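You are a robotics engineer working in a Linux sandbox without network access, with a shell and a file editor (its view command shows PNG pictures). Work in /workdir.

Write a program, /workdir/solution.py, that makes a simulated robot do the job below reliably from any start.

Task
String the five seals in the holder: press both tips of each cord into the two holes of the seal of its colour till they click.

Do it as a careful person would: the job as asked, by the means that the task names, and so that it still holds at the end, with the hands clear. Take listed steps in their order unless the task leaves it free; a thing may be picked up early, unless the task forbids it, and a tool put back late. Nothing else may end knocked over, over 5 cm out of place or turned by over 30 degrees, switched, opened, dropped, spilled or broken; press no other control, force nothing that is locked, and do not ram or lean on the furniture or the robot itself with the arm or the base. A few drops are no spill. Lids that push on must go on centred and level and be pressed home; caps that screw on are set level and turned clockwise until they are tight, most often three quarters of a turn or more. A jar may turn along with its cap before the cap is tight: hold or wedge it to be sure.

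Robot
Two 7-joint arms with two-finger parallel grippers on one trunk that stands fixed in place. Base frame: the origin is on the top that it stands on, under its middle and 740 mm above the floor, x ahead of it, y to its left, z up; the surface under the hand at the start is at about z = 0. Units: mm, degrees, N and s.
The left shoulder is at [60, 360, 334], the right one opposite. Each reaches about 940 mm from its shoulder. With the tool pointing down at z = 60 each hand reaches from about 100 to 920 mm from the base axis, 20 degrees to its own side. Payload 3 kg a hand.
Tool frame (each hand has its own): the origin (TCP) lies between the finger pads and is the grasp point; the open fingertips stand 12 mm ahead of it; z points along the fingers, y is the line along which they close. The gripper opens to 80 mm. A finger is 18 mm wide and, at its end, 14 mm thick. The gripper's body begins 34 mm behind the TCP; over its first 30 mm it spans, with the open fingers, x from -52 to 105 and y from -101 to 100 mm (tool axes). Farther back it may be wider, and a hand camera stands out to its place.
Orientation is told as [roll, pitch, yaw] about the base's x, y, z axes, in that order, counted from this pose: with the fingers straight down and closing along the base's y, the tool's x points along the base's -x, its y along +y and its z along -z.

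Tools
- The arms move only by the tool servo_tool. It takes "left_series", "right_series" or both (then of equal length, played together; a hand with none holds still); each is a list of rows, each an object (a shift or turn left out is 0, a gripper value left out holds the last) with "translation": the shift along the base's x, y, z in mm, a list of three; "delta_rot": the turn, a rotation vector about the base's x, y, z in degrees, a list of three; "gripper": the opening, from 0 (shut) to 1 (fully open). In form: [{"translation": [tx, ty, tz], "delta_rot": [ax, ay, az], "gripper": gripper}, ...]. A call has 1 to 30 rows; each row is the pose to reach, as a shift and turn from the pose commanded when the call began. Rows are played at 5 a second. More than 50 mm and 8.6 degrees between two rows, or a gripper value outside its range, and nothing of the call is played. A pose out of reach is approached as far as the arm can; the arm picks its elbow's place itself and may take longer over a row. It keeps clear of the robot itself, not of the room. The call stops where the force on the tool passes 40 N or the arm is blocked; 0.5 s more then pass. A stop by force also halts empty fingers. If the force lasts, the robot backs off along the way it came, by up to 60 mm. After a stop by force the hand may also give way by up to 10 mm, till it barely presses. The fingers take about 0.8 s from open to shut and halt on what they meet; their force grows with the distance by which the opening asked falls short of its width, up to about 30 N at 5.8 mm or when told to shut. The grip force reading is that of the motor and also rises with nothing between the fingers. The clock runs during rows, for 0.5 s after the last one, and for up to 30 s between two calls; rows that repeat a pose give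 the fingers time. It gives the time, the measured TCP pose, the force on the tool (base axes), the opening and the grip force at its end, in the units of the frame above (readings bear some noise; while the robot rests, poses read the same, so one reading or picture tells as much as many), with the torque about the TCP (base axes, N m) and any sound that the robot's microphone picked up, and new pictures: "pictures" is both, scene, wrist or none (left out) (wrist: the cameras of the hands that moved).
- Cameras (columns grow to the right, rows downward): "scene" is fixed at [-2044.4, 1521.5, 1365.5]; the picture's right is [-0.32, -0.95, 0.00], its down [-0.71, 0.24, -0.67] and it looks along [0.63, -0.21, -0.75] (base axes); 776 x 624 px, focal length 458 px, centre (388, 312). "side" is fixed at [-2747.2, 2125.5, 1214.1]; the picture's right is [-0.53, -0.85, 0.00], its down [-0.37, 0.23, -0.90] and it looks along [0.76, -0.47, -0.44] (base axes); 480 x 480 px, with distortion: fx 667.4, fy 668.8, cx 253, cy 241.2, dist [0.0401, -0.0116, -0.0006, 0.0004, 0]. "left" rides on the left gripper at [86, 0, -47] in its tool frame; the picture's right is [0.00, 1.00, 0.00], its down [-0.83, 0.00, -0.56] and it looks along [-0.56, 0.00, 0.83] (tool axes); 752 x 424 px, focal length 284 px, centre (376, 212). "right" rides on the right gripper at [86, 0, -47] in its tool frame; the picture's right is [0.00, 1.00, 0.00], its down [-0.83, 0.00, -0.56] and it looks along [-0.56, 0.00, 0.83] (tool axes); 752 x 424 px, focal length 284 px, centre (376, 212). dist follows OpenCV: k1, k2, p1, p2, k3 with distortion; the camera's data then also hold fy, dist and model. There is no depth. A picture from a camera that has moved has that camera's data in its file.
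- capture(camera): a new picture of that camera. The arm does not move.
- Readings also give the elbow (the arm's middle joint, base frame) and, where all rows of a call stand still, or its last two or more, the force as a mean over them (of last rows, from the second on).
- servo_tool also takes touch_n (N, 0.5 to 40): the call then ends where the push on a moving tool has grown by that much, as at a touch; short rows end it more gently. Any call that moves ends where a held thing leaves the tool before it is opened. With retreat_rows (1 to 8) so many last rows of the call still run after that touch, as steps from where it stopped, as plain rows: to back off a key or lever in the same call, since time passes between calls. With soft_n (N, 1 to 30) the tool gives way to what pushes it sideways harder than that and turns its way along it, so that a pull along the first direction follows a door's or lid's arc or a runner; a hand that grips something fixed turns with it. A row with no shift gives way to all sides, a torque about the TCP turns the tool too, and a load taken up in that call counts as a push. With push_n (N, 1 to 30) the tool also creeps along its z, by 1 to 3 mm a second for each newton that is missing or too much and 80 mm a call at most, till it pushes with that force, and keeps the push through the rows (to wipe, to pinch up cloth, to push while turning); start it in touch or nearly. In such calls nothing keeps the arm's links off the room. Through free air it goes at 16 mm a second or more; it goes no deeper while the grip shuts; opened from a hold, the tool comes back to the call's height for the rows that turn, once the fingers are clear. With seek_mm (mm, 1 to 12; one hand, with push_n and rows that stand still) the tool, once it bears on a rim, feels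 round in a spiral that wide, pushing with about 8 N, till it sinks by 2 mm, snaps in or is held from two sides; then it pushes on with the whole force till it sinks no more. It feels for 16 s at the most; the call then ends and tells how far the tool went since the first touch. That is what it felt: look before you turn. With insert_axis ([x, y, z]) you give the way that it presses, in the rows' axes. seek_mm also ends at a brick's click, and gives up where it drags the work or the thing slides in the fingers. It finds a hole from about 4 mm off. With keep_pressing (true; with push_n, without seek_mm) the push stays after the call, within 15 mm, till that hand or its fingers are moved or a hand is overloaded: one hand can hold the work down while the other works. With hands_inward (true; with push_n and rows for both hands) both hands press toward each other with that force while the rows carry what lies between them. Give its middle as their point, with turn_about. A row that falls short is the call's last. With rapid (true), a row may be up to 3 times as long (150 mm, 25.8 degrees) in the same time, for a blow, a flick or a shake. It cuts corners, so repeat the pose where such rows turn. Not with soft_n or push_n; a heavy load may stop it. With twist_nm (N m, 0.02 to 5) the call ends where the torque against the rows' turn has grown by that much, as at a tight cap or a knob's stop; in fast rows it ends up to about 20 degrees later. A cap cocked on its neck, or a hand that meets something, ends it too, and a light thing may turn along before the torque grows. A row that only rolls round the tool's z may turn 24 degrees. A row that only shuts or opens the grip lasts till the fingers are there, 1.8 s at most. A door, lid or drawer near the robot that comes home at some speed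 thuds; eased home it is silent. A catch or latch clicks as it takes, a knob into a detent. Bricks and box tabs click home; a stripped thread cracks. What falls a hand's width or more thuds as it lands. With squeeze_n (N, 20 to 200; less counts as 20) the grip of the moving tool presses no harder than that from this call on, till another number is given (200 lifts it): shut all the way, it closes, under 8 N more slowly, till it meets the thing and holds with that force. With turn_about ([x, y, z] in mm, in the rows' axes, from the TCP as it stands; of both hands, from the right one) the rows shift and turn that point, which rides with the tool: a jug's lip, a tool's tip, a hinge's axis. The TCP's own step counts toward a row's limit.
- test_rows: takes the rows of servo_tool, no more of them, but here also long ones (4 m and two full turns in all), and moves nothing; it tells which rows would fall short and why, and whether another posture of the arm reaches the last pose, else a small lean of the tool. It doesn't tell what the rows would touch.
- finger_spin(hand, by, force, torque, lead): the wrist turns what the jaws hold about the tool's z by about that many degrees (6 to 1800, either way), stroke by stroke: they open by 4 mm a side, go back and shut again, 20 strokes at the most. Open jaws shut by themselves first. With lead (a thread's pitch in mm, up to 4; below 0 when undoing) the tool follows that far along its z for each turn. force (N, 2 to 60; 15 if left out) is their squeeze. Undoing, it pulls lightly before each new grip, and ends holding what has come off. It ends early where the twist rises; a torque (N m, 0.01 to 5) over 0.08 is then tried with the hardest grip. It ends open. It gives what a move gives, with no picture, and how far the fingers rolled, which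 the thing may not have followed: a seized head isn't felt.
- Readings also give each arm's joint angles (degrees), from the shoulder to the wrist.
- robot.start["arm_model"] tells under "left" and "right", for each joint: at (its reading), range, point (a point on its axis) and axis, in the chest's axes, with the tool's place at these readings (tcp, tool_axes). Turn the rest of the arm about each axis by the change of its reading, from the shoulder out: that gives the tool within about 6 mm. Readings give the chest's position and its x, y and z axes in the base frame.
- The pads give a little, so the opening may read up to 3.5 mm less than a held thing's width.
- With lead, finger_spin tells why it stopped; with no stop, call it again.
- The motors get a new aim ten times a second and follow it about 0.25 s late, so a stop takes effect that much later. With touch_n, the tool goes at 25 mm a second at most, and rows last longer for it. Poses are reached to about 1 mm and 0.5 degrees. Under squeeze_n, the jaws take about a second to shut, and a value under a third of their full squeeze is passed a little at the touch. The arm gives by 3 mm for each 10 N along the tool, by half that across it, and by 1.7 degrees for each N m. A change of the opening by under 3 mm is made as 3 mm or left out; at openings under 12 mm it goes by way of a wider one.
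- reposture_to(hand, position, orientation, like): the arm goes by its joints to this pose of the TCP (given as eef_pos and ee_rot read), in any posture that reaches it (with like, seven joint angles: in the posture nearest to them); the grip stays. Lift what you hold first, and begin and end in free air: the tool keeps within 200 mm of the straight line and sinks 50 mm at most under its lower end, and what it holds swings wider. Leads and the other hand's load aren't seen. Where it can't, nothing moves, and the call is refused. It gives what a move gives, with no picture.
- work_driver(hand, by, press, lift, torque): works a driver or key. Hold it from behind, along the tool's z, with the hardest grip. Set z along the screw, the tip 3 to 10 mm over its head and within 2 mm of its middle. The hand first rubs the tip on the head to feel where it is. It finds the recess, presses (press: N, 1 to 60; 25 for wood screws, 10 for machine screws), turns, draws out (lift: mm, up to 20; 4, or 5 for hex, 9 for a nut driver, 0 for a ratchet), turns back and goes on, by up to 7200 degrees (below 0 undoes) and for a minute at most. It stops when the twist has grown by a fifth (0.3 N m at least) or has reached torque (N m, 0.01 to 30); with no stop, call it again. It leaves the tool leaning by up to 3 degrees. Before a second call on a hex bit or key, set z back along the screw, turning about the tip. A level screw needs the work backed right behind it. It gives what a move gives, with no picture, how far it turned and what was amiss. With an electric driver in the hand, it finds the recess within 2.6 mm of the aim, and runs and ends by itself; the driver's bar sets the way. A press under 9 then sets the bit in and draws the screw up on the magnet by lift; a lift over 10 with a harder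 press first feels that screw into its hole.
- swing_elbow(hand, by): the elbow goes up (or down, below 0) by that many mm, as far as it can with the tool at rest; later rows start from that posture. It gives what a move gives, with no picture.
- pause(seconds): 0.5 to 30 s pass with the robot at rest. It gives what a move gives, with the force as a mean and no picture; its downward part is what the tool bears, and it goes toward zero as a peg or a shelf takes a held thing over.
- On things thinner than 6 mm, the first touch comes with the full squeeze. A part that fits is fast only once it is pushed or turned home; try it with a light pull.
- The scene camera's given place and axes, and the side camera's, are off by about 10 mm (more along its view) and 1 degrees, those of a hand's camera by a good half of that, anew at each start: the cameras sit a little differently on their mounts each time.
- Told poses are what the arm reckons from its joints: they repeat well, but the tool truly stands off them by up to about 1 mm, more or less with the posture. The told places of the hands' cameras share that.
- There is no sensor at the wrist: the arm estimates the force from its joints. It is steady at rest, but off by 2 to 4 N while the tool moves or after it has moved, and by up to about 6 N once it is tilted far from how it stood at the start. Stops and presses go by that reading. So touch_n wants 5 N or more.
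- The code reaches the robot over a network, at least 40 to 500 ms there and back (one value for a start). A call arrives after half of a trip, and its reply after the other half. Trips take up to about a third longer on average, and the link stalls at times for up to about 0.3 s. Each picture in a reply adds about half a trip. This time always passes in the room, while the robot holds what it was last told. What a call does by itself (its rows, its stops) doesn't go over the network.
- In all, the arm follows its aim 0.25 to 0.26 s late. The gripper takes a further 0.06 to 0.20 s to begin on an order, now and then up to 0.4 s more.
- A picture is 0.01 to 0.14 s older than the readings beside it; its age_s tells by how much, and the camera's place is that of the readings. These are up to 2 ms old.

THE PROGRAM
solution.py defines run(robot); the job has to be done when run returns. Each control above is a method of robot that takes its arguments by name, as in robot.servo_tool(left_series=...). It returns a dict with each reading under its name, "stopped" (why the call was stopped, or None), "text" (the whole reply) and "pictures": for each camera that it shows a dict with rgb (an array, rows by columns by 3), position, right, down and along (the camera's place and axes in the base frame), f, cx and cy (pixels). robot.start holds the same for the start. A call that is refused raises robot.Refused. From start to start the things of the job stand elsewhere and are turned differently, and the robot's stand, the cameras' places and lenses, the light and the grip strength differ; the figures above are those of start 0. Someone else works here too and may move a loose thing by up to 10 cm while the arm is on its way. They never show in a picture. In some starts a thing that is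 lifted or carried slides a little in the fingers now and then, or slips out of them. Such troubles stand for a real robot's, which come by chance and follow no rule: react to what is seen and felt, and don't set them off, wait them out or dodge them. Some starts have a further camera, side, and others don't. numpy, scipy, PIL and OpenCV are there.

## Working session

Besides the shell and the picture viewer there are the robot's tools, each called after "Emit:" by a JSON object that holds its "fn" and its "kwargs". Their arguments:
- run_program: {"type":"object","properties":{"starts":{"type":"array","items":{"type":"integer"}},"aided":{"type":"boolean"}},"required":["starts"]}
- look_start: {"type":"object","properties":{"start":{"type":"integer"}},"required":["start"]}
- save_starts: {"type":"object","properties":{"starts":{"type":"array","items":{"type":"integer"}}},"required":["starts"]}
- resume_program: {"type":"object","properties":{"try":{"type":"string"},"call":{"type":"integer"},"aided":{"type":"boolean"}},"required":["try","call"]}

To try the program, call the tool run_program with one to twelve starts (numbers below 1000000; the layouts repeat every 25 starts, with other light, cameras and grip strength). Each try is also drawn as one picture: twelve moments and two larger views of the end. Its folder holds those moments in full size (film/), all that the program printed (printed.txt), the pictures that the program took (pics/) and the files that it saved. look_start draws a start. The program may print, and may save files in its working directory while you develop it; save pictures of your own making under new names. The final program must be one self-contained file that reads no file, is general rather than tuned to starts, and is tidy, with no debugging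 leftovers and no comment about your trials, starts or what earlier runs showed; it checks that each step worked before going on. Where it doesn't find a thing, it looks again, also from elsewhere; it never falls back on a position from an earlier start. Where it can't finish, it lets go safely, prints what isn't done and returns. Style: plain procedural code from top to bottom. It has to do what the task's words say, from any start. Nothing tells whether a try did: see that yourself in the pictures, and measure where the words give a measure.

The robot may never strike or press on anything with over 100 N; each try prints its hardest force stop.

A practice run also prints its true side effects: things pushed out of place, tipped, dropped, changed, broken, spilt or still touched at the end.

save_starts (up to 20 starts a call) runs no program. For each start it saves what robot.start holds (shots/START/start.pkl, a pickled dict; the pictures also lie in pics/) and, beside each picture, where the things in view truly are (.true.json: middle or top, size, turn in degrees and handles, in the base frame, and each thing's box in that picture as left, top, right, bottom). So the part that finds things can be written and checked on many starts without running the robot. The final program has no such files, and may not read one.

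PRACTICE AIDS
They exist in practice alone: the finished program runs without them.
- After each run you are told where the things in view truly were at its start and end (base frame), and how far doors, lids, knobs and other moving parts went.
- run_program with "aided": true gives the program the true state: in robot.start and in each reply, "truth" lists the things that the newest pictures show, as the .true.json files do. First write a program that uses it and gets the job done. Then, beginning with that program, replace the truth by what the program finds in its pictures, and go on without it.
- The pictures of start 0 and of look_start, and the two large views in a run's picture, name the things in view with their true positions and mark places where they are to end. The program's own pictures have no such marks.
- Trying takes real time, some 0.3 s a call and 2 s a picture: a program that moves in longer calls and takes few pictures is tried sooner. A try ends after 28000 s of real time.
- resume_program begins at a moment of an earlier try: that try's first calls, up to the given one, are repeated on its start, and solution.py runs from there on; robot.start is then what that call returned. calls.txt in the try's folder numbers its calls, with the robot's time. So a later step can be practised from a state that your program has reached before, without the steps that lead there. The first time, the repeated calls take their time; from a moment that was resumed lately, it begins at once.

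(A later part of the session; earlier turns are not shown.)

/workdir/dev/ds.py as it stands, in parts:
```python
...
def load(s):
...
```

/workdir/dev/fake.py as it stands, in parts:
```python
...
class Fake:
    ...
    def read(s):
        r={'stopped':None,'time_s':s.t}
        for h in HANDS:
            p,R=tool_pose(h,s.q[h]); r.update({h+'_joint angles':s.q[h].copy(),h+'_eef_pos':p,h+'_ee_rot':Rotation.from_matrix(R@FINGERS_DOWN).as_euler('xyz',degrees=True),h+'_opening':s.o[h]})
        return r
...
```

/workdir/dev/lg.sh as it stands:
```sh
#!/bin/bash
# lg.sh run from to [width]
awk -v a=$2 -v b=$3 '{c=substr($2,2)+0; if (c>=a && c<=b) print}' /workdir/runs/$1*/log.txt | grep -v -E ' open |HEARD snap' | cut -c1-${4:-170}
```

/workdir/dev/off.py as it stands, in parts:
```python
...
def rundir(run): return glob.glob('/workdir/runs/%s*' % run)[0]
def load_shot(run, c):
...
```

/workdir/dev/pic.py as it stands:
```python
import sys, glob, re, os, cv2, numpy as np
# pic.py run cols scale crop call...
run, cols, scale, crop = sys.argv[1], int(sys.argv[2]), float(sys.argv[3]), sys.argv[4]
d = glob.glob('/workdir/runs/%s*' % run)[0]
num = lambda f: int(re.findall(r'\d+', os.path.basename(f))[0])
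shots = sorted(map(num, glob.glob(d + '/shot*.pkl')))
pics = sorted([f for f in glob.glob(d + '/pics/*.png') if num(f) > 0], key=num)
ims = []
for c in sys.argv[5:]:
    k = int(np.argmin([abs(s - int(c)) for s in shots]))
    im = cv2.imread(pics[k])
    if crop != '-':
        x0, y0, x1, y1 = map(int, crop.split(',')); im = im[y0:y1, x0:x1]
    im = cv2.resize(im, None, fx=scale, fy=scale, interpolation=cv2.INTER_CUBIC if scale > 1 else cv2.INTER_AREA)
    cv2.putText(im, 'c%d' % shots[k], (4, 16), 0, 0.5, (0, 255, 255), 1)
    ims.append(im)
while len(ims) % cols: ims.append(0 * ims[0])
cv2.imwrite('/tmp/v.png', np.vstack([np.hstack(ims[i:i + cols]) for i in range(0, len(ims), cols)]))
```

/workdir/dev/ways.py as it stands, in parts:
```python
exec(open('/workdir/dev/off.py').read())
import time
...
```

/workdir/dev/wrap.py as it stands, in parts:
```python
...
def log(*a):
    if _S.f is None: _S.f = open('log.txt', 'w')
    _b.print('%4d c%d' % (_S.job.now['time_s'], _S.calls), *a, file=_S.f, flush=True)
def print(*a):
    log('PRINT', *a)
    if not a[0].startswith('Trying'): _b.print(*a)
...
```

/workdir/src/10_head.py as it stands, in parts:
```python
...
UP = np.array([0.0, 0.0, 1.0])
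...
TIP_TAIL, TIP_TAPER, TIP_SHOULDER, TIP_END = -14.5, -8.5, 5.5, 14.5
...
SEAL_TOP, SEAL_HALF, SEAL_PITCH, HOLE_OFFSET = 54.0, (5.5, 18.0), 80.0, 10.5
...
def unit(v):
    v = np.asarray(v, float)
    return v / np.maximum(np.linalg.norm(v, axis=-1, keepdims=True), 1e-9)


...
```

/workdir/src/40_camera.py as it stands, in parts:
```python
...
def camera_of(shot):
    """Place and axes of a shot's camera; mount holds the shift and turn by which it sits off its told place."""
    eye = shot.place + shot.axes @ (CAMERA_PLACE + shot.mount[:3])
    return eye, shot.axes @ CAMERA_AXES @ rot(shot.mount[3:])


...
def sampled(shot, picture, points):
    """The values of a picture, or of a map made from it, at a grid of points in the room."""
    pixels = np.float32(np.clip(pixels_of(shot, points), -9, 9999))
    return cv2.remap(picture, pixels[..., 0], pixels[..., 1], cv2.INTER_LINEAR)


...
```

```bash
cd /workdir && dev/lg.sh 019_start200 900 1006 250 | grep -v views; python3 - <<'E'
import pickle,glob,re
fs=sorted(glob.glob('/workdir/runs/019_start200/shot*.pkl'),key=lambda f:int(re.findall(r'shot(\d+)',f)[0]))
last=None
for f in fs[-40:]:
    s=pickle.load(open(f,'rb'))
    v=[(t['centre'],t.get('tilt')) for t in s['truth'] if t['name']=='green cord tip']
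    if v and v!=last: print(f[-11:],v)
    last=v or last
E
```

```text
1147 c901 above 0 0 [ 271.2 -139.2   53.8] T-me [-0.2  1.2  1.7] yaw 26.0 tilt 1 [[271.0, -130.0, 31.0]]
1152 c907 probe -1  3.2:-1 2.3:-2 2.0:2 1.9:10 1.9:13
1155 c911 pushed False d[ 0.8 -0.5] f[ 0. -1.]  8.3:20 8.2:24 7.8:29
1171 c928 tail -20 0 [ 0.7 -0.4 -2.7]  11.3:-1 8.9:-0 8.0:-0 6.8:-1 5.0:-1 3.8:-1 2.0:-1 1.7:2 1.4:5 T-me [-1.2 19.2  1.7] yaw -19.0 tilt 4 0.0
1176 c934 tailed False d[0.6 0.2] f[ 0. -1.]  1.2:5 0.8:8 0.6:11 -0.0:15 T-me [-0.2 19.2  0.7] yaw -19.0 tilt 4 0.0
1189 c949 tail -20 0 [0.3 0.9 2.5]  12.0:-2 10.2:-1 9.1:-2 7.3:-1 6.3:0 5.6:3 T-me [-1.2 19.2  0.7] yaw -17.0 tilt 1 0.0
1199 c962 tailed False d[0.4 0.5] f[2. 3.]  5.5:2 5.3:4 4.2:8 3.6:10 2.7:13 2.5:15 1.4:17 0.9:21 0.7:24 0.6:26 0.3:33 T-me [-0.2 19.2  0.7] yaw -17.0 tilt 0 0.0
1216 c979 tail -20 0 [-0.8  1.1  2.4]  11.3:-1 9.6:-1 7.8:-1 7.0:-0 5.8:3 5.0:5 T-me [-2.2 19.2  0.7] yaw -17.0 tilt 3 0.0
1226 c991 tailed False d[0.8 0.1] f[ 2. -0.]  5.3:3 4.4:6 3.8:9 3.3:11 2.3:14 1.4:14 1.0:19 0.6:20 0.6:27 0.5:30 T-me [-0.2 19.2  0.7] yaw -17.0 tilt 0 0.0
1240 c999 PRINT Trying again: a white tip is not in its hole.
1240 c999 survey 0 
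1240 c999 STEP white pull right [234. -52.   4.] (0, 0, 0) 16.8
1249 c1005 PRINT Trying again: the white tip cannot be taken as it lies.
shot684.pkl [([271.0, -37.0, 60.0], 2), ([270.0, -59.0, 66.0], 5)]
shot732.pkl [([271.0, -37.0, 60.0], 1), ([270.0, -59.0, 66.0], 5)]
shot810.pkl [([271.0, -36.0, 60.0], 1), ([270.0, -59.0, 67.0], 5)]
shot819.pkl [([271.0, -36.0, 60.0], 1), ([270.0, -59.0, 67.0], 6)]
```

```bash
cd /workdir && dev/lg.sh 019_start200 876 901 250 | grep -v views; grep -n -B12 -A3 "tailed" runs/019_start216/log.txt | grep -v -E "views|open" | cut -c1-250 | tail -14; grep -E "STEP green press" -A12 runs/019_start200/log.txt | grep -v -E "views|open|survey" | cut -c1-230; python3 dev/pic.py 019_start200 3 1.3 200,130,550,380 895 898 901 928 949 999
```

```text
1121 c878 fit [ 132.7 -167.2    1.8] -175 0 T-me [0.3 1.2 2.2] yaw -86.0 tilt 90
1131 c887 gripped -0.6 [-0.   1.  -0.6] 6.9  3.7:0 2.5:0 1.6:-0 1.2:2 1.2:4
1134 c890 held 0.25 -0.5 brass 0.97 T-me [0.2 0.8 0.9] yaw -84.0 tilt 90
1134 c890 press 0 -40 48
1144 c898 held 0.25 0.5 brass 1.00 T-me [0.3 1.2 1.9] yaw 27.0 tilt 0
1144 c898 holes [ 271.3 -128.8   53.8] [] [[271.0, -130.0, 31.0]]
1147 c901 above 0 0 [ 271.2 -139.2   53.8] T-me [-0.2  1.2  1.7] yaw 26.0 tilt 1 [[271.0, -130.0, 31.0]]
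226-1155 c805 fit [ 119.3 -150.5    3.7] -179 -1 T-me [-0.3 -0.5  0.3] yaw 90.0 tilt 90
227-1166 c814 gripped -0.8 [ 0.5  1.1 -0.8] 6.9  3.1:-1 2.1:-1 1.1:-1 1.1:2 1.0:5
228-1169 c817 held 0.0 0.0 brass 1.00 T-me [-0.3 -0.1  0.9] yaw 91.0 tilt 90
229-1169 c817 press 1 -40 45
230-1182 c826 held 1.25 -0.25 brass 1.00 T-me [ 0.2 -0.1  0.6] yaw -107.0 tilt 1
231-1182 c826 holes [ 271.3 -230.5   54. ] [] [[271.0, -230.0, 31.0]]
232-1186 c829 above 0 0 [ 271.3 -220.    54. ] T-me [-0.3 -1.   0.5] yaw -107.0 tilt 1 [[271.0, -230.0, 31.0]]
233-1191 c835 probe -0  3.7:-1 3.4:2 1.4:2 0.4:3 -0.3:4
234-1201 c845 pushed False d[0. 0.] f[6. 3.]  6.0:8 5.4:11 5.1:13 4.8:16 4.6:17 4.4:19 2.1:20 1.8:23 -0.8:19
235-1215 c858 tail 0 0 [-0.7  0.1  3.1]  10.9:0 8.6:0 7.7:1 7.5:4 7.4:6 T-me [-0.3 -0.   3.5] yaw -108.0 tilt 2 0.6
236-1220 c864 HEARD snap
237:1222 c866 tailed True d[ 0.5 -0.4] f[0. 1.]  7.1:5 7.0:9 7.0:11 6.7:15 5.9:16 4.6:16 T-me [-0.3 -1.   0.5] yaw -108.0 tilt 3 0.6
239-1237 c874 survey 0 wh(137,-217,-160)
240-1237 c874 STEP white press left [ 137.2 -217.4    4. ] (45, 0, 0) 0
 194 c135 STEP green press right [133.  38.   4.] (45, 0, 0) 0
 201 c142 fit [132.8  37.6   1.6] 178 -2 T-me [-0.8  0.4  2.4] yaw 88.0 tilt 90
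 212 c152 gripped -1.0 [ 0.2 -0.5 -1.1] 6.7  3.8:-0 3.1:-1 1.9:-1 0.9:-1 0.8:2 0.8:7
 214 c155 held -0.25 0.0 brass 1.00 T-me [-0.9  0.8  1.1] yaw 87.0 tilt 90
 214 c155 press 0 124 36
 227 c164 held 0.25 0.25 brass 1.00 T-me [0.2 0.3 1.7] yaw 101.0 tilt 2
 227 c164 holes [271.4 -49.5  53.8] [array([-2.1, -0.2]), array([-2.1,  0.2])] [[271.0, -50.0, 31.0]]
 229 c167 above 0 0 [270.3 -59.9  53.8] T-me [ 0.7 -0.1  1.7] yaw 101.0 tilt 2 [[271.0, -50.0, 31.0]]
 234 c173 probe 4  4.2:4 2.4:4 1.4:6 0.3:8 -0.3:9
 238 c178 HEARD snap
 240 c179 pushed True d[-0.3  0.2] f[ 2. -6.]  5.4:10 4.4:14 4.0:17 1.7:15 0.6:14
--
 253 c186 STEP green press right [134.  -2.   4.] (45, 0, 0) 0
 261 c192 fit [132.3  -2.1   1.2] -179 -1 T-me [-0.3  0.1  2.8] yaw 91.0 tilt 90
 271 c201 gripped -1.0 [-0.   1.5 -0.8] 6.9  2.7:-1 1.7:-1 0.8:-0 0.8:2 0.8:7
 273 c204 held 0.0 0.0 brass 1.00 T-me [-0.3  0.3  1.4] yaw 90.0 tilt 90
 273 c204 press 1 124 37
 285 c213 held 0.25 0.25 brass 1.00 T-me [0.7 0.7 2. ] yaw 56.0 tilt 2
 285 c213 holes [270.4 -49.5  53.8] [array([-1. ,  1.3])] [[271.0, -50.0, 31.0]]
 288 c216 above 0 0 [269.9 -38.5  53.8] T-me [0.1 0.5 1.7] yaw 56.0 tilt 2 [[271.0, -50.0, 31.0]]
 292 c221 probe 3  3.4:3 2.2:3 1.1:4 -0.2:6
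 295 c226 HEARD snap
 297 c227 pushed True d[-0.1  0.1] f[ 5. -2.]  5.5:8 4.6:10 3.8:12 2.3:12 0.7:12
```

View /tmp/v.png

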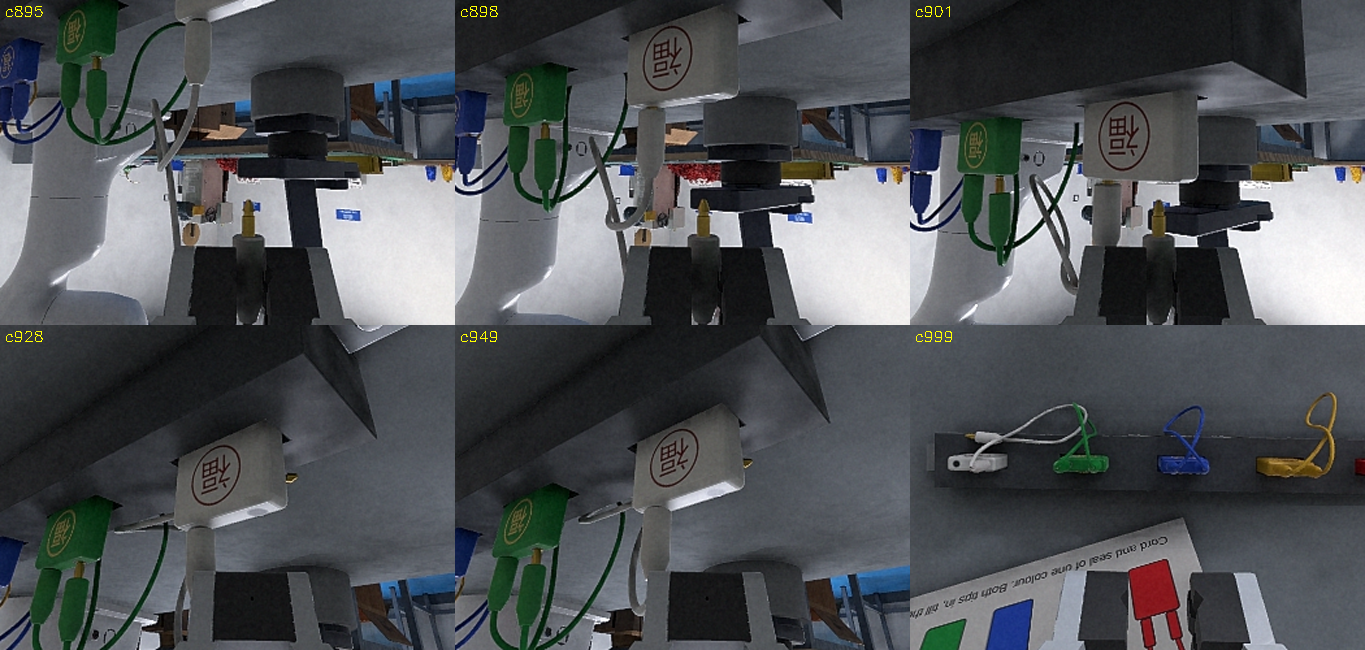

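```bash
cd /workdir && cat > dev/track.py <<'E'
import pickle,glob,re,sys
fs=sorted(glob.glob('/workdir/runs/%s*/shot*.pkl'%sys.argv[1]),key=lambda f:int(re.findall(r'shot(\d+)',f)[0]))
last=None
for f in fs:
    c=int(re.findall(r'shot(\d+)',f)[0])
    if not int(sys.argv[3])<=c<=int(sys.argv[4]): continue
    s=pickle.load(open(f,'rb'))
    v=[(t['name'][-4:],[int(x) for x in t['centre']],t.get('tilt')) for t in s['truth'] if t['name'] in (sys.argv[2]+' cord tip',sys.argv[2]+' seal')]
    if v and v!=last: print(c,*v)
    last=v or last
E
python3 dev/track.py 019_start200 green 200 420; grep STEP runs/019_start200/log.txt | sed -n 4,10p | cut -c1-80; python3 dev/track.py 019_start216 white 700 1090 | grep -E "2[67][0-9], " | cut -c1-150; grep -E "c(7[0-3][0-9]|9[01][0-9]|920) " runs/019_start216/log.txt | grep -v -E "views|survey" | cut -c1-220
```

```text
204 (' tip', [131, -2, 48], 90) (' tip', [271, -60, 60], 2)
210 (' tip', [271, -38, 123], 2) (' tip', [271, -60, 60], 1) ('seal', [271, -50, 31], 0)
213 (' tip', [271, -39, 95], 2) (' tip', [271, -60, 60], 1) ('seal', [271, -50, 31], 0)
216 (' tip', [270, -38, 73], 2) (' tip', [271, -60, 60], 1) ('seal', [271, -50, 31], 0)
234 (' tip', [271, -37, 60], 2) (' tip', [270, -59, 66], 5)
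385 (' tip', [271, -37, 60], 2) (' tip', [270, -59, 66], 5) ('seal', [271, -47, 31], 1)
411 (' tip', [271, -37, 60], 2) (' tip', [270, -59, 66], 5)
 165 c112 STEP green move right [133. -48.   4.] (40, 0, 0) 3.9
 194 c135 STEP green press right [133.  38.   4.] (45, 0, 0) 0
 253 c186 STEP green press right [134.  -2.   4.] (45, 0, 0) 0
 311 c234 STEP gold move right [152.9 127.5   4. ] (0, 0, 0) 1.6
 353 c257 STEP gold move right [132. 164.   4.] (0, 0, 0) 2.4
 390 c283 STEP gold press right [122.  99.   4.] (45, 0, 0) 0
 447 c332 STEP gold press right [136.  69.   4.] (45, 0, 0) 0
708 (' tip', [131, -220, 4], 90) (' tip', [271, -220, 73], 7) ('seal', [271, -230, 31], 0)
743 (' tip', [131, -220, 4], 90) (' tip', [217, -245, 4], 90) ('seal', [271, -230, 31], 0)
823 (' tip', [271, -221, 121], 1) (' tip', [138, -218, 4], 90) ('seal', [271, -230, 31], 0)
826 (' tip', [272, -220, 93], 1) (' tip', [138, -218, 4], 90) ('seal', [271, -230, 31], 0)
829 (' tip', [271, -221, 72], 1) (' tip', [138, -218, 4], 90) ('seal', [271, -230, 31], 0)
858 (' tip', [271, -220, 63], 2) (' tip', [138, -218, 4], 90) ('seal', [271, -230, 31], 0)
866 (' tip', [271, -221, 60], 3) (' tip', [138, -218, 4], 90) ('seal', [271, -230, 31], 0)
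874 (' tip', [270, -220, 60], 2) (' tip', [138, -218, 4], 90)
882 (' tip', [270, -220, 60], 2) (' tip', [138, -218, 4], 90) ('seal', [271, -230, 31], 0)
894 (' tip', [271, -220, 60], 1) (' tip', [137, -218, 48], 90) ('seal', [271, -230, 31], 0)
900 (' tip', [271, -220, 60], 1) (' tip', [271, -242, 122], 1) ('seal', [271, -230, 31], 0)
903 (' tip', [271, -220, 60], 1) (' tip', [271, -242, 94], 0) ('seal', [271, -230, 31], 0)
906 (' tip', [271, -220, 60], 1) (' tip', [271, -242, 72], 0) ('seal', [271, -230, 31], 0)
924 (' tip', [270, -219, 65], 1) (' tip', [271, -241, 60], 2)
931 (' tip', [270, -219, 65], 1) (' tip', [271, -241, 60], 2) ('seal', [271, -230, 31], 0)
934 (' tip', [270, -219, 65], 1) (' tip', [271, -241, 60], 2)
960 (' tip', [270, -219, 65], 1) (' tip', [271, -241, 60], 2) ('seal', [271, -230, 31], 0)
977 (' tip', [270, -219, 65], 1) (' tip', [271, -241, 60], 2)
1080 (' tip', [270, -221, 66], 7) (' tip', [272, -240, 60], 2) ('seal', [271, -230, 31], 0)
1083 (' tip', [270, -220, 66], 6) (' tip', [272, -240, 60], 2) ('seal', [271, -230, 31], 0)
1088 (' tip', [271, -220, 66], 6) (' tip', [272, -240, 60], 1) ('seal', [271, -230, 31], 0)
1007 c704 probe -2  3.4:-2 2.5:-0 2.5:4 2.5:6 2.4:11
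1010 c708 above -2 0 [ 271.3 -220.    54. ] T-me [-0.3 -0.   1.5] yaw -68.0 tilt 7 [[271.0, -230.0, 31.0]]
1018 c715 probe -3  3.0:-3 2.2:-2 0.1:-1 0.1:0 0.0:6 -0.1:7
1024 c722 SHORT row 1 (row 1: the arm is stretched; short by 3.0 mm and 0.0 degrees)
1027 c725 SHORT row 1 (row 1: the arm is stretched; short by 4.0 mm and 0.0 degrees)
1031 c728 pushed False d[-0.4  0.9] f[-0.  5.]  6.4:12 6.4:12 6.3:14 6.1:18 4.5:18 2.9:17 2.8:17 1.1:17 1.1:20 1.1:19 1.1:24 1.0:26
1032 c730 SHORT row 1 (row 1: the arm is stretched; short by 5.0 mm and 0.0 degrees)
1034 c731 SHORT row 2 (row 2: the arm is stretched; short by 8.0 mm and 0.0 degrees)
1035 c731 back 40 62
1043 c736 PRINT Trying again: a white tip is not in its hole.
1043 c736 open -- -- oo -- oo
1043 c736 STEP white move left [ 130.3 -219.     4. ] (-15, 180, 0) 7.5
1276 c903 held -0.25 -0.75 brass 0.97 T-me [-0.7 -1.4 -0. ] yaw -152.0 tilt 0
1276 c903 holes [ 271.3 -230.5   54. ] [] [[271.0, -230.0, 31.0]]
1279 c906 above 0 0 [ 271.3 -241.1   54. ] T-me [-0.3 -0.9  0.5] yaw -151.0 tilt 0 [[271.0, -230.0, 31.0]]
1285 c912 probe -1  3.6:-1 1.9:1 1.2:3 0.1:4 -0.2:6
1288 c916 HEARD snap
1290 c917 pushed True d[0.2 0.1] f[5. 5.]  5.8:8 4.4:8 3.5:9 1.6:9
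1294 c920 SHORT row 7 (row 7: the arm is stretched; short by 10.0 mm and 0.0 degrees)
1296 c920 back 20 75
```

```bash
cd /workdir; cat > dev/probes.py <<'E'
import re,glob,sys,numpy as np
rows=[]
for f in sorted(glob.glob('/workdir/runs/%s*/log.txt'%sys.argv[1])):
    L=open(f).read().split('\n')
    for i,l in enumerate(L):
        if ' above ' in l:
            z=re.search(r'T-me \[(.*?)\]',l); z=[float(x) for x in z.group(1).split()] if z else [0,0,0]
            ab=l.split()[3:5]
        m=re.match(r' *\d+ c(\d+) probe (\S+) (.*)',l)
        if m:
            u=float(m.group(2)); tr=[(4-float(a),float(b)-u) for a,b in re.findall(r'(-?[\d.]+):(-?\d+)',m.group(3))]
            nx=[x for x in L[i+1:i+5] if ' pushed ' in x or ' above ' in x][:1]
            t2=[];ok='-'
            if nx and 'pushed' in nx[0]:
                t2=[(10.5-float(a),float(b)-u) for a,b in re.findall(r'(-?[\d.]+):(-?\d+)',nx[0])]; ok=nx[0].split()[3]
            rows.append((f.split('/')[-2][-3:],m.group(1),ab,z,tr,t2,ok))
print(len(rows),'depth at end of probe (clicked):',np.sort([r[4][-1][0] for r in rows if r[6]=='True']).round(1)[:15])
print('peak force',np.percentile([max(b for a,b in r[4]+r[5]) for r in rows if r[6]=='True'],[10,50,90,100]))
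for r in rows:
    if r[6]!='True' or r[4][-1][0]<3: print(r[0],r[1],*r[2],r[3],r[6],' '.join('%.1f:%d'%x for x in r[4]),'|',' '.join('%.1f:%d'%x for x in r[5]))
E
python3 dev/probes.py 019; grep -h SHORT runs/019*/log.txt | sed -E 's/.*\(row [0-9]+: ([^;]*);.*/\1/' | sort | uniq -c; python3 - <<'E'
import pickle,glob,re,numpy as np
o=[]
for f in glob.glob('/workdir/runs/019*/shot*.pkl'):
    s=pickle.load(open(f,'rb'))
    if s['q'][3]<62: o.append((round(s['q'][3]),f[-15:-4].replace('shot','')))
print(sorted(o))
E
```

```text
158 depth at end of probe (clicked): [3.2 3.2 3.2 3.3 3.4 3.5 3.5 3.5 3.7 3.7 3.7 3.8 3.8 3.9 3.9]
peak force [ 9.  14.  19.7 31. ]
200 828 0 0 [-0.3, 1.4, 1.7] - 0.0:0 1.7:1 1.7:7 1.8:11 1.8:14 | 
200 837 -2 0 [0.7, -0.6, 1.7] - -0.1:1 1.6:2 1.8:9 1.9:13 | 
200 847 2 0 [-1.3, 2.4, 1.7] - -0.3:3 2.0:2 2.0:5 2.0:9 1.9:17 | 
200 907 0 0 [-0.2, 1.2, 1.7] False 0.8:0 1.7:-1 2.0:3 2.1:11 2.1:14 | 2.2:21 2.3:25 2.7:30
204 486 0 0 [-0.0, -0.4, 0.3] False 0.3:-1 0.7:2 2.4:2 2.9:-1 | 4.3:1 4.6:4 7.0:1 8.2:3 8.4:7 9.1:11 9.3:15 9.6:19 9.6:24 9.6:30
204 560 0 0 [-0.1, 0.4, 1.3] - 0.5:0 1.0:4 1.2:11 1.2:15 | 
206 239 0 0 [-0.0, 0.7, 0.6] - 0.5:2 0.5:4 0.5:11 0.6:14 | 
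206 248 -2 0 [2.0, 1.7, -0.4] - -0.4:1 0.8:5 0.5:8 0.5:15 | 
206 258 2 0 [-1.0, -1.3, -0.4] False 0.4:2 1.7:3 1.7:6 2.7:10 2.7:14 | 3.1:18 4.5:18 4.5:21 6.1:20 7.3:22 8.7:24 9.5:25 10.4:27 11.5:29
207 196 0 0 [-0.5, -2.5, 0.5] False 0.4:1 0.7:4 2.4:5 3.0:8 3.4:12 3.9:15 | 4.5:15 5.2:18 5.7:19 6.6:20 8.7:19 9.8:20 11.0:18
207 512 0 0 [1.0, 1.2, 1.5] - 0.2:0 1.2:2 1.2:8 1.3:14 | 
207 521 -2 0 [2.0, 0.2, 0.5] - -0.4:2 1.0:4 1.0:6 1.4:13 | 
207 531 2 0 [-1.0, 2.2, 1.5] - 0.0:1 1.0:2 1.0:9 1.1:11 1.2:18 | 
207 612 0 0 [0.7, 1.2, 0.5] - 0.0:0 0.5:3 0.5:11 0.6:14 | 
207 621 -2 0 [1.7, -0.8, -0.5] - 0.2:1 0.6:4 0.6:9 0.7:15 | 
207 629 2 0 [-0.3, 1.2, 0.5] - 0.9:2 0.9:6 0.7:12 | 
207 864 0 0 [-1.1, -0.1, -0.5] - -0.3:2 -0.3:6 0.0:11 -0.1:12 | 
207 874 -2 0 [0.9, -0.1, -2.5] - 0.0:-1 0.0:2 0.0:5 0.0:8 -0.1:13 | 
207 884 2 0 [-2.1, 1.9, -2.5] - 0.0:1 0.0:3 0.0:7 0.0:10 0.3:15 | 
207 970 0 0 [-0.4, -0.2, 0.5] - 0.4:3 0.4:7 0.4:9 0.4:13 | 
207 980 -2 0 [0.6, -0.2, -1.5] - 0.3:-1 0.3:4 0.4:6 0.4:10 0.5:12 | 
207 991 2 0 [-1.4, 1.8, -1.5] - 0.5:-2 0.5:4 0.2:5 0.3:10 0.3:12 0.4:16 | 
207 1043 0 0 [-0.4, -1.2, 0.5] - 0.5:2 0.5:7 0.5:9 0.5:13 | 
207 1053 -2 0 [0.6, -1.2, -0.5] - 0.0:0 0.6:2 0.3:7 0.3:9 0.3:13 | 
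207 1063 2 0 [-2.4, 1.8, -1.5] - 0.5:-1 0.9:2 0.9:6 1.0:8 1.0:12 | 
214 126 0 0 [-0.2, 0.2, 0.3] - -0.2:4 -0.2:9 -0.2:15 | 
214 134 -2 0 [-0.2, -1.8, -1.7] - -0.4:4 -0.4:7 -0.3:14 | 
214 143 2 0 [-3.2, 2.2, -1.7] - -0.2:2 -0.1:8 -0.1:12 0.6:16 | 
214 152 0 2 [-2.2, -0.8, 0.3] - 0.7:3 0.7:5 0.8:12 0.9:19 | 
214 236 0 0 [0.8, 0.1, -0.7] - 0.0:0 0.0:3 0.1:11 0.1:14 | 
214 245 -2 0 [0.8, -0.9, -1.7] - -0.1:1 -0.1:8 0.0:11 0.0:14 | 
214 254 2 0 [-2.2, 1.1, -1.7] - 0.2:2 0.2:8 0.2:11 0.3:18 | 
214 262 0 2 [-3.2, -0.9, -1.7] - 0.0:1 0.0:8 0.1:12 | 
214 271 0 -2 [0.8, 1.1, 0.3] - 0.2:2 0.3:9 0.3:11 0.3:19 | 
214 280 -4 0 [1.8, -1.9, -0.7] - 0.2:1 0.4:9 0.4:12 0.3:15 | 
214 289 4 0 [-3.2, 3.1, -1.7] - 0.4:0 0.6:3 0.6:10 0.6:13 | 
214 340 0 0 [-0.2, 0.1, -0.7] - -0.4:5 -0.4:6 -0.4:14 | 
214 349 -2 0 [-0.2, 0.1, -1.7] - -0.2:1 -0.1:8 -0.1:12 -0.1:18 | 
214 357 2 0 [-3.2, 2.1, -1.7] - -0.1:5 -0.2:9 -0.1:15 | 
214 366 0 2 [-1.2, -1.9, -1.7] - -0.2:0 -0.2:7 -0.1:10 -0.1:17 | 
214 376 0 -2 [-0.2, 2.1, -2.7] False 0.3:2 1.3:3 2.4:6 2.8:11 3.3:15 | 3.5:19 3.5:22 3.8:24 4.1:29
216 704 0 0 [-1.3, -0.0, 0.5] - 0.6:0 1.5:2 1.5:6 1.5:8 1.6:13 | 
216 715 -2 0 [-0.3, -0.0, 1.5] False 1.0:0 1.8:1 3.9:2 3.9:3 4.0:9 4.1:10 | 4.1:15 4.1:15 4.2:17 4.4:21 6.0:21 7.6:20 7.7:20 9.4:20 9.4:23 9.4:22 9.4:27 9.5:29
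216 835 0 0 [-0.3, -1.0, 0.5] False 0.3:-1 0.6:2 2.6:2 3.6:3 4.3:4 | 4.5:8 5.1:11 5.4:13 5.7:16 5.9:17 6.1:19 8.4:20 8.7:23 11.3:19
      7 the arm is stretched
      4 the arm would meet the robot's body
[(22, '16/1138'), (22, '216/708'), (31, '216/695'), (34, '216/698'), (37, '216/692'), (40, '216/906'), (41, '216/903'), (42, '16/1201'), (42, '216/900'), (43, '16/1229'), (44, '07/1047'), (44, '207/974'), (45, '14/1126'), (45, '207/965'), (46, '07/1038'), (46, '07/1067'), (46, '14/1123'), (46, '14/1129'), (46, '207/962'), (47, '207/959'), (47, '207/984'), (48, '07/1032'), (48, '07/1035'), (49, '07/1057'), (56, '216/823'), (56, '216/826'), (57, '216/829'), (58, '207/859'), (58, '207/868'), (59, '207/856'), (59, '207/888'), (60, '207/853'), (60, '207/878')]
```

```bash
cd /workdir && cat > dev/aims.py <<'E'
import re,glob,sys,pickle,numpy as np
np.set_printoptions(precision=1,suppress=True,legacy='1.25')
def aims(run):
  out=[]
  for f in sorted(glob.glob('/workdir/runs/%s*/log.txt'%run)):
    d=f[:-8]
    for l in open(f):
        if ' holes ' in l: hl=l
        m=re.match(r' *\d+ c(\d+) above 0 0 \[(.*?)\]',l)
        if m:
            c=int(m.group(1)); s=pickle.load(open(d+'/shot%03d.pkl'%c,'rb')); hole=np.array(m.group(2).split(),float); col=s['held'].colour
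            seal=[t for t in s['truth'] if t['name']==col+' seal']; tips=[np.array(t['centre']) for t in s['truth'] if t['name']==col+' cord tip']
            if not seal or not tips: cur=None; continue
            tip=min(tips,key=lambda t:np.linalg.norm(t-hole-[0,0,17.5]))
            th=np.array(seal[0]['centre'])+[0,10.5*np.sign(hole[1]-seal[0]['centre'][1]),23]
            a=s['axes'][:,1]; F=np.array([np.cross(a,[0,0,1]),a])
            cur=dict(run=d.split('/')[-1],c=c,col=col,hand=s['hand'],hole=hole,th=th,tip=tip,F=F,tilt=seal[0]['tilt'],n=hl.count('array'))
        m=re.match(r' *\d+ c(\d+) probe (\S+) (.*)',l)
        if m and cur:
            tr=re.findall(r'(-?[\d.]+):',m.group(3)); cur['depth']=4-float(tr[-1]); out.append(cur); cur=None
  return out
if __name__=='__main__':
  A=aims(sys.argv[1])
  print('hole err',np.std([a['hole']-a['th'] for a in A],0),'tip-aim',np.mean([a['F']@(a['tip']-a['hole']) for a in A],0),np.std([a['F']@(a['tip']-a['hole']) for a in A],0),'tip-true',np.std([a['F']@(a['tip']-a['th']) for a in A],0))
  for a in A:
    e=a['F']@(a['tip']-a['th'])
    if a['depth']<3 or np.linalg.norm(e)>1.9: print(a['run'][-3:],a['c'],a['col'],a['hand'][0],'n',a['n'],'hole',(a['hole']-a['th'])[:2],'tip-aim',a['F']@(a['tip']-a['hole']),'total',e,'tilt',a['tilt'],'MISS'*(a['depth']<3))
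E
python3 dev/aims.py 019; python3 dev/pic.py 019_start214 3 1.3 200,130,550,380 116 122 232; cp /tmp/v.png /tmp/v1.png; python3 dev/pic.py 019_start207 3 1.3 200,130,550,380 856 859 965; python3 -c "
import cv2,numpy as np; cv2.imwrite('/tmp/v.png',np.vstack([cv2.imread('/tmp/v1.png'),cv2.imread('/tmp/v.png')]))"
```

```text
hole err [0.7 0.8 0.1] tip-aim [-0.2 -0.1] [0.6 0.8] tip-true [0.8 0.9]
200 822 white r n 0 hole [0.3 1.1] tip-aim [ 1.1 -0.9] total [ 1.6 -1.9] tilt 0 MISS
200 901 white r n 0 hole [0.2 1.3] tip-aim [ 0.9 -0.8] total [ 1.6 -1.9] tilt 0 MISS
204 481 white r n 0 hole [1.  0.9] tip-aim [-0.2  0.3] total [-0.6 -1. ] tilt 0 MISS
204 555 white r n 0 hole [1.1 1.1] tip-aim [ 0.3 -0.3] total [-0.  -1.8] tilt 0 MISS
206 187 blue r n 1 hole [-0.9 -0.2] tip-aim [1.7 0. ] total [ 2.5 -0.5] tilt 0 
206 234 white r n 2 hole [ 0.  -0.2] tip-aim [-0.5 -0.4] total [-0.4 -0.3] tilt 0 MISS
207 189 gold r n 1 hole [0.5 0. ] tip-aim [ 1.5 -2. ] total [ 1.8 -1.7] tilt 0 
207 397 red r n 1 hole [0.6 0.1] tip-aim [ 0.9 -2.5] total [ 1.3 -2.1] tilt 0 
207 507 green r n 0 hole [1.  1.3] tip-aim [-0.  -1.6] total [ 0.  -3.2] tilt 0 MISS
207 607 green r n 0 hole [1.3 1.3] tip-aim [ 0.  -1.5] total [-0.4 -3.3] tilt 0 MISS
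207 859 white l n 0 hole [2.1 1.6] tip-aim [0.8 0.9] total [ 0.2 -1.7] tilt 0 MISS
207 965 white l n 0 hole [2.4 1.7] tip-aim [0.2 0.5] total [-0.6 -2.4] tilt 0 MISS
207 1038 white l n 0 hole [2.4 1.7] tip-aim [-0.4  1.3] total [-1.2 -1.6] tilt 0 MISS
212 528 green l n 1 hole [0.6 0.3] tip-aim [-0.7  1.4] total [-1.4  1.5] tilt 0 
214 122 red l n 0 hole [-0.8 -0.7] tip-aim [ 0.3 -0. ] total [0.4 1. ] tilt 0 MISS
214 231 red l n 0 hole [-0.8 -3.6] tip-aim [-0.5 -0.6] total [-2.3  2.7] tilt 1 MISS
214 336 red l n 0 hole [-0.8 -3.6] tip-aim [0.2 0. ] total [-1.5  3.3] tilt 1 MISS
216 698 white l n 0 hole [ 0.3 -0.5] tip-aim [0.9 1. ] total [0.3 1.1] tilt 0 MISS
```

View /tmp/v.png

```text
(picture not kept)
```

```bash
cd /workdir && cat > /tmp/b.py <<'E'
exec(open('/workdir/dev/off.py').read())
sys.path.insert(0,'/workdir/dev')
from aims import aims
A = aims('019') + aims('017')
for a in A:
    d = rundir(a['run']); cs = sorted(map(num, glob.glob(d + '/shot*.pkl'))); k = cs.index(a['c'])
    a['shots'] = [load_shot(a['run'], c) for c in cs[k-2:k+1]]
    for s in a['shots']: del s.raw; s.rgb = np.float16(s.rgb)
    a['held'] = pickle.load(open(d + '/shot%03d.pkl' % a['c'], 'rb'))['held']
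pickle.dump(A, open('/tmp/aims.pkl', 'wb')); print(len(A))
E
python3 /tmp/b.py; cat > /tmp/c.py <<'E'
exec(open('/workdir/dev/off.py').read())
A = pickle.load(open('/tmp/aims.pkl', 'rb'))
def edge_shift(shot, points, way, reach):
    step = 0.2
    shifts = np.arange(-reach - 1, reach + 1.1, step)
    view = np.log(sampled(shot, shot.rgb, points + shifts[:, None, None] * way) + 0.15)
    slope = np.linalg.norm(np.gradient(cv2.GaussianBlur(view, (0, 0), sigmaX=1, sigmaY=2), step, axis=0), axis=-1)
    strength = np.sqrt(slope).mean(1)
    return shifts[5:-5], strength[5:-5]
def seal_offset(shot, middle, frame, r=1.5):
    across = unit(np.cross(UP, middle - camera_of(shot)[0]))
    corner = frame[:, :2] @ (np.sign(across @ frame[:, :2]) * (np.array(SEAL_HALF) - r)) + r * across
    (sh, l), (_, rr) = (edge_shift(shot, middle + side * corner - np.outer(np.arange(3, 20), UP), across, 5) for side in (1, -1))
    up, t = edge_shift(shot, middle + np.outer(np.arange(-16, 17), frame[:, 1]), UP, 3.5)
    k = (l + rr).argmax()
    near = abs(sh - sh[k]) < 1.5
    return sh[k] * across + up[t.argmax()] * UP, sh[(l * near).argmax()] - sh[(rr * near).argmax()], (l + rr).max() - np.median(l + rr)
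E0 = []
for a in A:
    for s in a['shots']: s.rgb = np.float32(s.rgb)
    s = a['shots'][2]
    seal = [t for t in s.truth if t['name'] == a['col'] + ' seal'][0]
    mid = a['hole'] - [0, 10.5 * np.sign(a['hole'][1] - seal['centre'][1]), 0]
    off, w, q = seal_offset(s, mid, np.eye(3))
    e = np.append(a['F'] @ (a['tip'] - a['th']), a['tip'][2] - 0.5 - 54 - 17.5)
    pin = s.place + s.axes @ (a['held'].centre + TIP_END * a['held'].way)
    m = pin - (a['hole'] + off); m = np.append(a['F'] @ m, m[2] - 3)
    E0.append(np.r_[e, m, w, q, a['depth']])
    if a['depth'] < 3 or abs(e - m)[1:].max() > 1.5: print(a['run'][-3:], a['c'], a['col'], e, m, round(w, 1), round(q, 2), round(a['depth'], 1))
E0 = np.array(E0); print('true', E0[:, :3].std(0), 'resid', (E0[:, :3] - E0[:, 3:6]).mean(0), (E0[:, :3] - E0[:, 3:6]).std(0).round(2).tolist(), 'width', E0[:, 6].mean(), E0[:, 6].std(), E0[:, 7].min())
print('hits', np.percentile(abs(E0[E0[:, 8] > 3, 4]), [50, 90, 100]))
E
python3 /tmp/c.py
```

```text
171
200 167 green [-0.4  0.3  1. ] [-0.2  1.9  1. ] -1.4 0.41 4.3
200 687 red [-1.1  0.3  2. ] [-0.1  2.   2.3] -1.4 1.05 4.5
200 822 white [ 1.6 -1.9  1. ] [ 0.4 -1.6  1.1] -0.8 0.71 1.8
200 901 white [ 1.6 -1.9  1. ] [-0.  -1.3  1.3] 0.8 0.91 2.1
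204 481 white [-0.6 -1.   0. ] [-0.2 -1.3  0.1] -0.8 0.64 2.9
204 555 white [-0.  -1.8  1. ] [-0.6 -0.8  0.3] -0.8 0.7 1.2
204 760 gold [1.1 0.3 0. ] [0.3 1.1 1.9] -1.6 0.85 3.8
204 937 blue [-0.3 -0.5 -1. ] [-0.  -3.7 -0.1] -0.6 0.65 4.2
204 985 blue [ 0.3  0.5 -1. ] [ 0.1 -0.3  0.8] -1.4 0.78 4.7
205 420 green [-1.  -0.5 -1. ] [-0.5  0.1  1.1] -1.4 1.08 4.1
205 840 gold [ 0.3 -0.4 -1. ] [ 0.3 -0.8  0.5] -1.2 0.89 4.7
206 141 blue [-0.4 -0.3  0. ] [0.2 3.5 0.3] -1.2 0.93 4.2
206 234 white [-0.4 -0.3  0. ] [ 0.  -0.1  1.4] -0.8 0.78 0.6
206 435 green [-1.1 -0.2  0. ] [-0.5  3.  -0.2] 1.4 0.94 3.9
207 507 green [ 0.  -3.2  1. ] [ 0.6 -3.5  1.3] -1.4 0.72 1.3
207 607 green [-0.4 -3.3  0. ] [ 0.3 -3.9 -0.1] -1.4 0.62 0.6
207 782 blue [ 0.4 -0.3 -1. ] [-0.5 -3.3  0. ] -0.6 0.55 3.2
207 859 white [ 0.2 -1.7 -1. ] [ 0.5 -1.8 -0.9] -1.0 0.45 -0.1
207 965 white [-0.6 -2.4  0. ] [-0.1 -2.4 -0.6] -1.0 0.68 0.4
207 1038 white [-1.2 -1.6  0. ] [-0.4 -1.5 -0.3] -1.0 0.64 0.5
209 309 gold [ 0.3 -0.4  0. ] [-0.   0.2  1.7] -1.4 0.87 4.1
209 907 blue [ 0.3 -0.4  0. ] [0.1 2.4 1.3] -0.6 0.78 5.0
212 147 white [ 1.1 -0.2 -1. ] [ 0.5  4.8 -0.2] 0.0 0.52 3.7
212 528 green [-1.4  1.5 -1. ] [-0.6  0.9  0.6] -1.4 0.68 4.0
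212 692 red [-0.3  0.4  0. ] [ 0.1 -1.1  1.7] -1.4 0.9 4.3
212 792 gold [-1.1 -0.2 -1. ] [-0.1  0.3  0.6] -1.4 0.64 4.3
214 122 red [0.4 1.  0. ] [0.2 0.4 1.2] -1.6 0.84 -0.2
214 231 red [-2.3  2.7 -1. ] [0.1 1.5 0.5] -1.2 0.46 0.1
214 336 red [-1.5  3.3 -1. ] [0.7 1.6 1. ] -1.4 0.56 -0.4
214 492 green [ 0.3  0.5 -1. ] [ 0.4 -4.   0.2] 0.4 0.69 3.5
214 565 green [ 0.3  0.5 -1. ] [ 0.1 -0.8  0.8] -1.6 0.63 4.1
215 266 gold [-0.5 -1.  -1. ] [ 0.1 -0.9  0.6] -1.2 0.86 3.7
216 698 white [0.3 1.1 0. ] [ 0.3  0.7 -0.3] -1.2 0.69 1.6
216 906 white [-1.   1.2  0. ] [ 0.3 -1.   0.1] 1.6 0.42 4.2
216 1008 blue [ 0.3  0.4 -1. ] [-0.6  0.2  0.6] -0.8 0.8 3.3
216 1056 blue [-0.6  1.1 -1. ] [-0.1 -0.7  0.1] -1.2 1.04 4.0
102 477 red [-1.   1.8 -1. ] [0.3 2.2 0.7] -1.6 0.82 3.4
102 671 green [ 0.3  0.4 -1. ] [0.1 0.9 0.6] -1.2 1.43 4.0
108 323 white [ 1.1  0.2 -1. ] [-0.3 -4.9 -1. ] 0.0 0.31 3.2
110 315 white [ 0.3 -0.3 -1. ] [0.2 0.5 0.6] -1.2 0.49 4.0
110 1102 blue [0.4 0.3 0. ] [ 0.1 -1.2  0.7] -1.4 1.05 4.5
121 234 white [-0.3 -0.4  0. ] [ 0.1 -4.1  0.2] -1.0 0.34 4.2
121 301 white [0.3 0.3 0. ] [ 0.5 -4.5  0.4] -0.8 0.25 4.3
121 604 green [-0.5  1.1 -1. ] [0.4 1.3 0.9] -1.4 0.63 3.9
121 1004 gold [-0.3  0.4 -1. ] [0.2 0.1 0.8] -1.2 0.58 4.6
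123 1010 green [ 1.7  0.6 -1. ] [0.4 4.7 0. ] -0.2 0.68 4.1
true [0.8 0.9 0.7] resid [ 0.   0.  -0.7] [0.72, 1.21, 0.65] width -1.0994152046783638 0.5308601732203202 0.24749350547790527
hits [0.6 2.  4.9]
```

```bash
cd /workdir && python3 dev/track.py 019_start214 red 116 175 | cut -c1-130; dev/lg.sh 019_start214 110 172 150 | grep -E "press|above|pushed"; python3 - <<'E'
import pickle
for r,c in (('214',122),('206',234),('216',698)):
    s=pickle.load(open('/workdir/runs/019_start%s/shot%03d.pkl'%(r,c),'rb')); print([ {k:v for k,v in t.items() if k in('centre','yaw','size','tilt')} for t in s['truth'] if t['name']==s['held'].colour+' seal'], s['q'], s['f'])
E
sed -i 's/np.array(SEAL_HALF) - r/np.array(HH) - r/; s/, r=1.5):/):/; s/^A = pickle/HH=eval(sys.argv[1]); r=float(sys.argv[2])\nA = pickle/; s/    if a\[.depth.\] < 3 or abs(e - m)\[1:\].max() > 1.5:/    if len(sys.argv) > 3 and abs(e - m)[1] > 1.4:/' /tmp/c.py; for p in "5.5,17 1.5" "5.5,18 3" "5,17.5 1.5" "5,18 2"; do python3 /tmp/c.py $p; done
```

```text
116 (' tip', [131, 99, 4], 90) (' tip', [270, 100, 122], 1) ('seal', [271, 90, 31], 0)
119 (' tip', [131, 99, 4], 90) (' tip', [270, 100, 94], 0) ('seal', [271, 90, 31], 0)
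122 (' tip', [131, 99, 4], 90) (' tip', [270, 100, 72], 0) ('seal', [271, 90, 31], 0)
130 (' tip', [131, 99, 4], 90) (' tip', [270, 98, 70], 6) ('seal', [271, 93, 31], 1)
138 (' tip', [131, 99, 4], 90) (' tip', [267, 102, 70], 6) ('seal', [271, 93, 31], 1)
147 (' tip', [131, 99, 4], 90) (' tip', [268, 99, 72], 11) ('seal', [271, 93, 31], 1)
156 (' tip', [131, 99, 4], 90) (' tip', [269, 103, 72], 11) ('seal', [271, 93, 31], 1)
 192 c110 press 1 -40 48
 209 c122 above 0 0 [270.2  99.8  54.2] T-me [-0.2  0.2  0.3] yaw -17.0 tilt 0 [[271.0, 90.0, 31.0]]
 218 c130 above -2 0 [270.2  99.8  54.2] T-me [-0.2 -1.8 -1.7] yaw -19.0 tilt 6 [[271.0, 93.0, 31.0]]
 226 c138 above 2 0 [270.2  99.8  54.2] T-me [-3.2  2.2 -1.7] yaw -19.0 tilt 6 [[271.0, 93.0, 31.0]]
 236 c147 above 0 2 [270.2  99.8  54.2] T-me [-2.2 -0.8  0.3] yaw -18.0 tilt 11 [[271.0, 93.0, 31.0]]
 246 c156 above 0 -2 [270.2  99.8  54.2] T-me [-1.2  3.2  0.3] yaw -18.0 tilt 11 [[271.0, 93.0, 31.0]]
 262 c170 pushed True d[0.4 0.3] f[-5.  6.]  5.9:19 5.4:22 2.6:16 2.5:23 2.4:26 1.8:31
[{'centre': [271.0, 90.0, 31.0], 'size': [36.0, 11.0, 46.0], 'yaw': -90.0, 'tilt': 0}] [  42.2   20.9    5.5  133.8    4.1   70.5 -174.7] 283.8
[{'centre': [271.0, -180.0, 31.0], 'size': [36.0, 11.0, 46.0], 'yaw': -90.0, 'tilt': 0}] [  41.5    5.    -0.5  156.    -4.9   50.7 -182.8] 283.8
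[{'centre': [271.0, -230.0, 31.0], 'size': [36.0, 11.0, 46.0], 'yaw': -90.0, 'tilt': 0}] [  73.6   77.9  -27.    33.5   37.1  120.7 -168.5] 283.8
true [0.8 0.9 0.7] resid [ 0.  -0.1 -0.7] [0.72, 0.63, 0.65] width 0.13333333333333344 0.4613734897846037 0.4107288122177124
hits [0.4 1.  4.6]
true [0.8 0.9 0.7] resid [ 0.  -0.1 -0.7] [0.71, 0.6, 0.65] width -0.11578947368421061 0.41200812191117775 0.48230019211769104
hits [0.3 0.9 4.8]
true [0.8 0.9 0.7] resid [ 0.  -0.1 -0.7] [0.72, 0.58, 0.65] width 0.0701754385964913 0.39734421521100566 0.47435837984085083
hits [0.3 0.9 4.6]
true [0.8 0.9 0.7] resid [ 0.  -0.1 -0.7] [0.71, 0.6, 0.65] width -0.2631578947368423 0.44615245825269745 0.4789491295814514
hits [0.3 0.9 4.8]
```

```bash
cd /workdir && python3 /tmp/c.py 5.5,18 3 1; cat > /tmp/d.py <<'E'
import sys; sys.argv=['', '5.5,18', '3']
exec(open('/tmp/c.py').read())
res=[]; first={}
for a,e in zip(A,E0):
    L=open(rundir(a['run'])+'/log.txt').read().split('\n')
    i=[k for k,l in enumerate(L) if ' c%d above'%a['c'] in l][0]
    l=[x for x in L[i:i+4] if ' probe ' in x][0]; u=float(l.split()[3])
    tr=[(4-float(p)-e[5],float(f)-u) for p,f in re.findall(r'(-?[\d.]+):(-?\d+)',l)]
    res.append((a['depth']>3, max([f for d,f in tr if d<1.5] or [0]), max(d for d,f in tr)))
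    hl=[x for x in L[i-4:i] if ' holes ' in x][0]; pre=np.array(re.search(r'\[(.*?)\]',hl).group(1).split(),float)
    pre=first.setdefault((a['run'],a['col']),pre)
    h0=pre+[0,10.5*np.sign(a['hole'][1]-pre[1]),0]
    a['e0']=(a['F']@(a['tip']-a['hole']+h0-a['th']))[0]
res=np.array(res,float); hit=res[:,0]>0
print('hits: force before 1.5',np.sort(res[hit,1])[-15:],'end depth',np.sort(res[hit,2])[:8]); print('miss depth',np.sort(res[~hit,2]))
print('ahead with refresh',E0[:,0].std().round(2),'without',np.std([a['e0'] for a in A]).round(2), np.sort(np.abs([a['e0'] for a in A]))[-8:], np.sort(abs(E0[:,0]))[-8:])
print(E0[~hit][:,[0,1,4,5]])
E
python3 /tmp/d.py | tail -n +3
```

```text
212 147 white [ 1.1 -0.2 -1. ] [ 0.5  4.8 -0.2] -0.6 0.75 3.7
215 314 gold [-1.1 -0.3 -1. ] [-0.5  1.2  0.3] -0.4 1.54 4.2
true [0.8 0.9 0.7] resid [ 0.  -0.1 -0.7] [0.71, 0.6, 0.65] width -0.11578947368421061 0.41200812191117775 0.48230019211769104
hits [0.3 0.9 4.8]
hits: force before 1.5 [6. 6. 6. 7. 7. 7. 7. 7. 7. 8. 8. 8. 8. 9. 9.] end depth [1.9 2.1 2.2 2.3 2.3 2.4 2.5 2.6]
miss depth [-1.4 -1.4 -0.8 -0.4 -0.   0.7  0.7  0.8  0.8  0.9  0.9  1.   1.9  2.8]
ahead with refresh 0.75 without 0.69 [1.5 1.5 1.7 1.7 1.7 2.  2.  2.3] [1.7 1.7 1.8 1.8 1.8 1.8 2.3 2.5]
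[[ 1.6 -1.9 -1.4  1.1]
 [ 1.6 -1.9 -2.1  1.3]
 [-0.6 -1.  -1.1  0.1]
 [-0.  -1.8 -1.   0.3]
 [-0.4 -0.3  0.1  1.4]
 [ 0.  -3.2 -3.   1.3]
 [-0.4 -3.3 -2.7 -0.1]
 [ 0.2 -1.7 -1.6 -0.9]
 [-0.6 -2.4 -2.6 -0.6]
 [-1.2 -1.6 -1.9 -0.3]
 [ 0.4  1.   0.6  1.2]
 [-2.3  2.7  2.7  0.5]
 [-1.5  3.3  2.4  1. ]
 [ 0.3  1.1  0.9 -0.3]]
```

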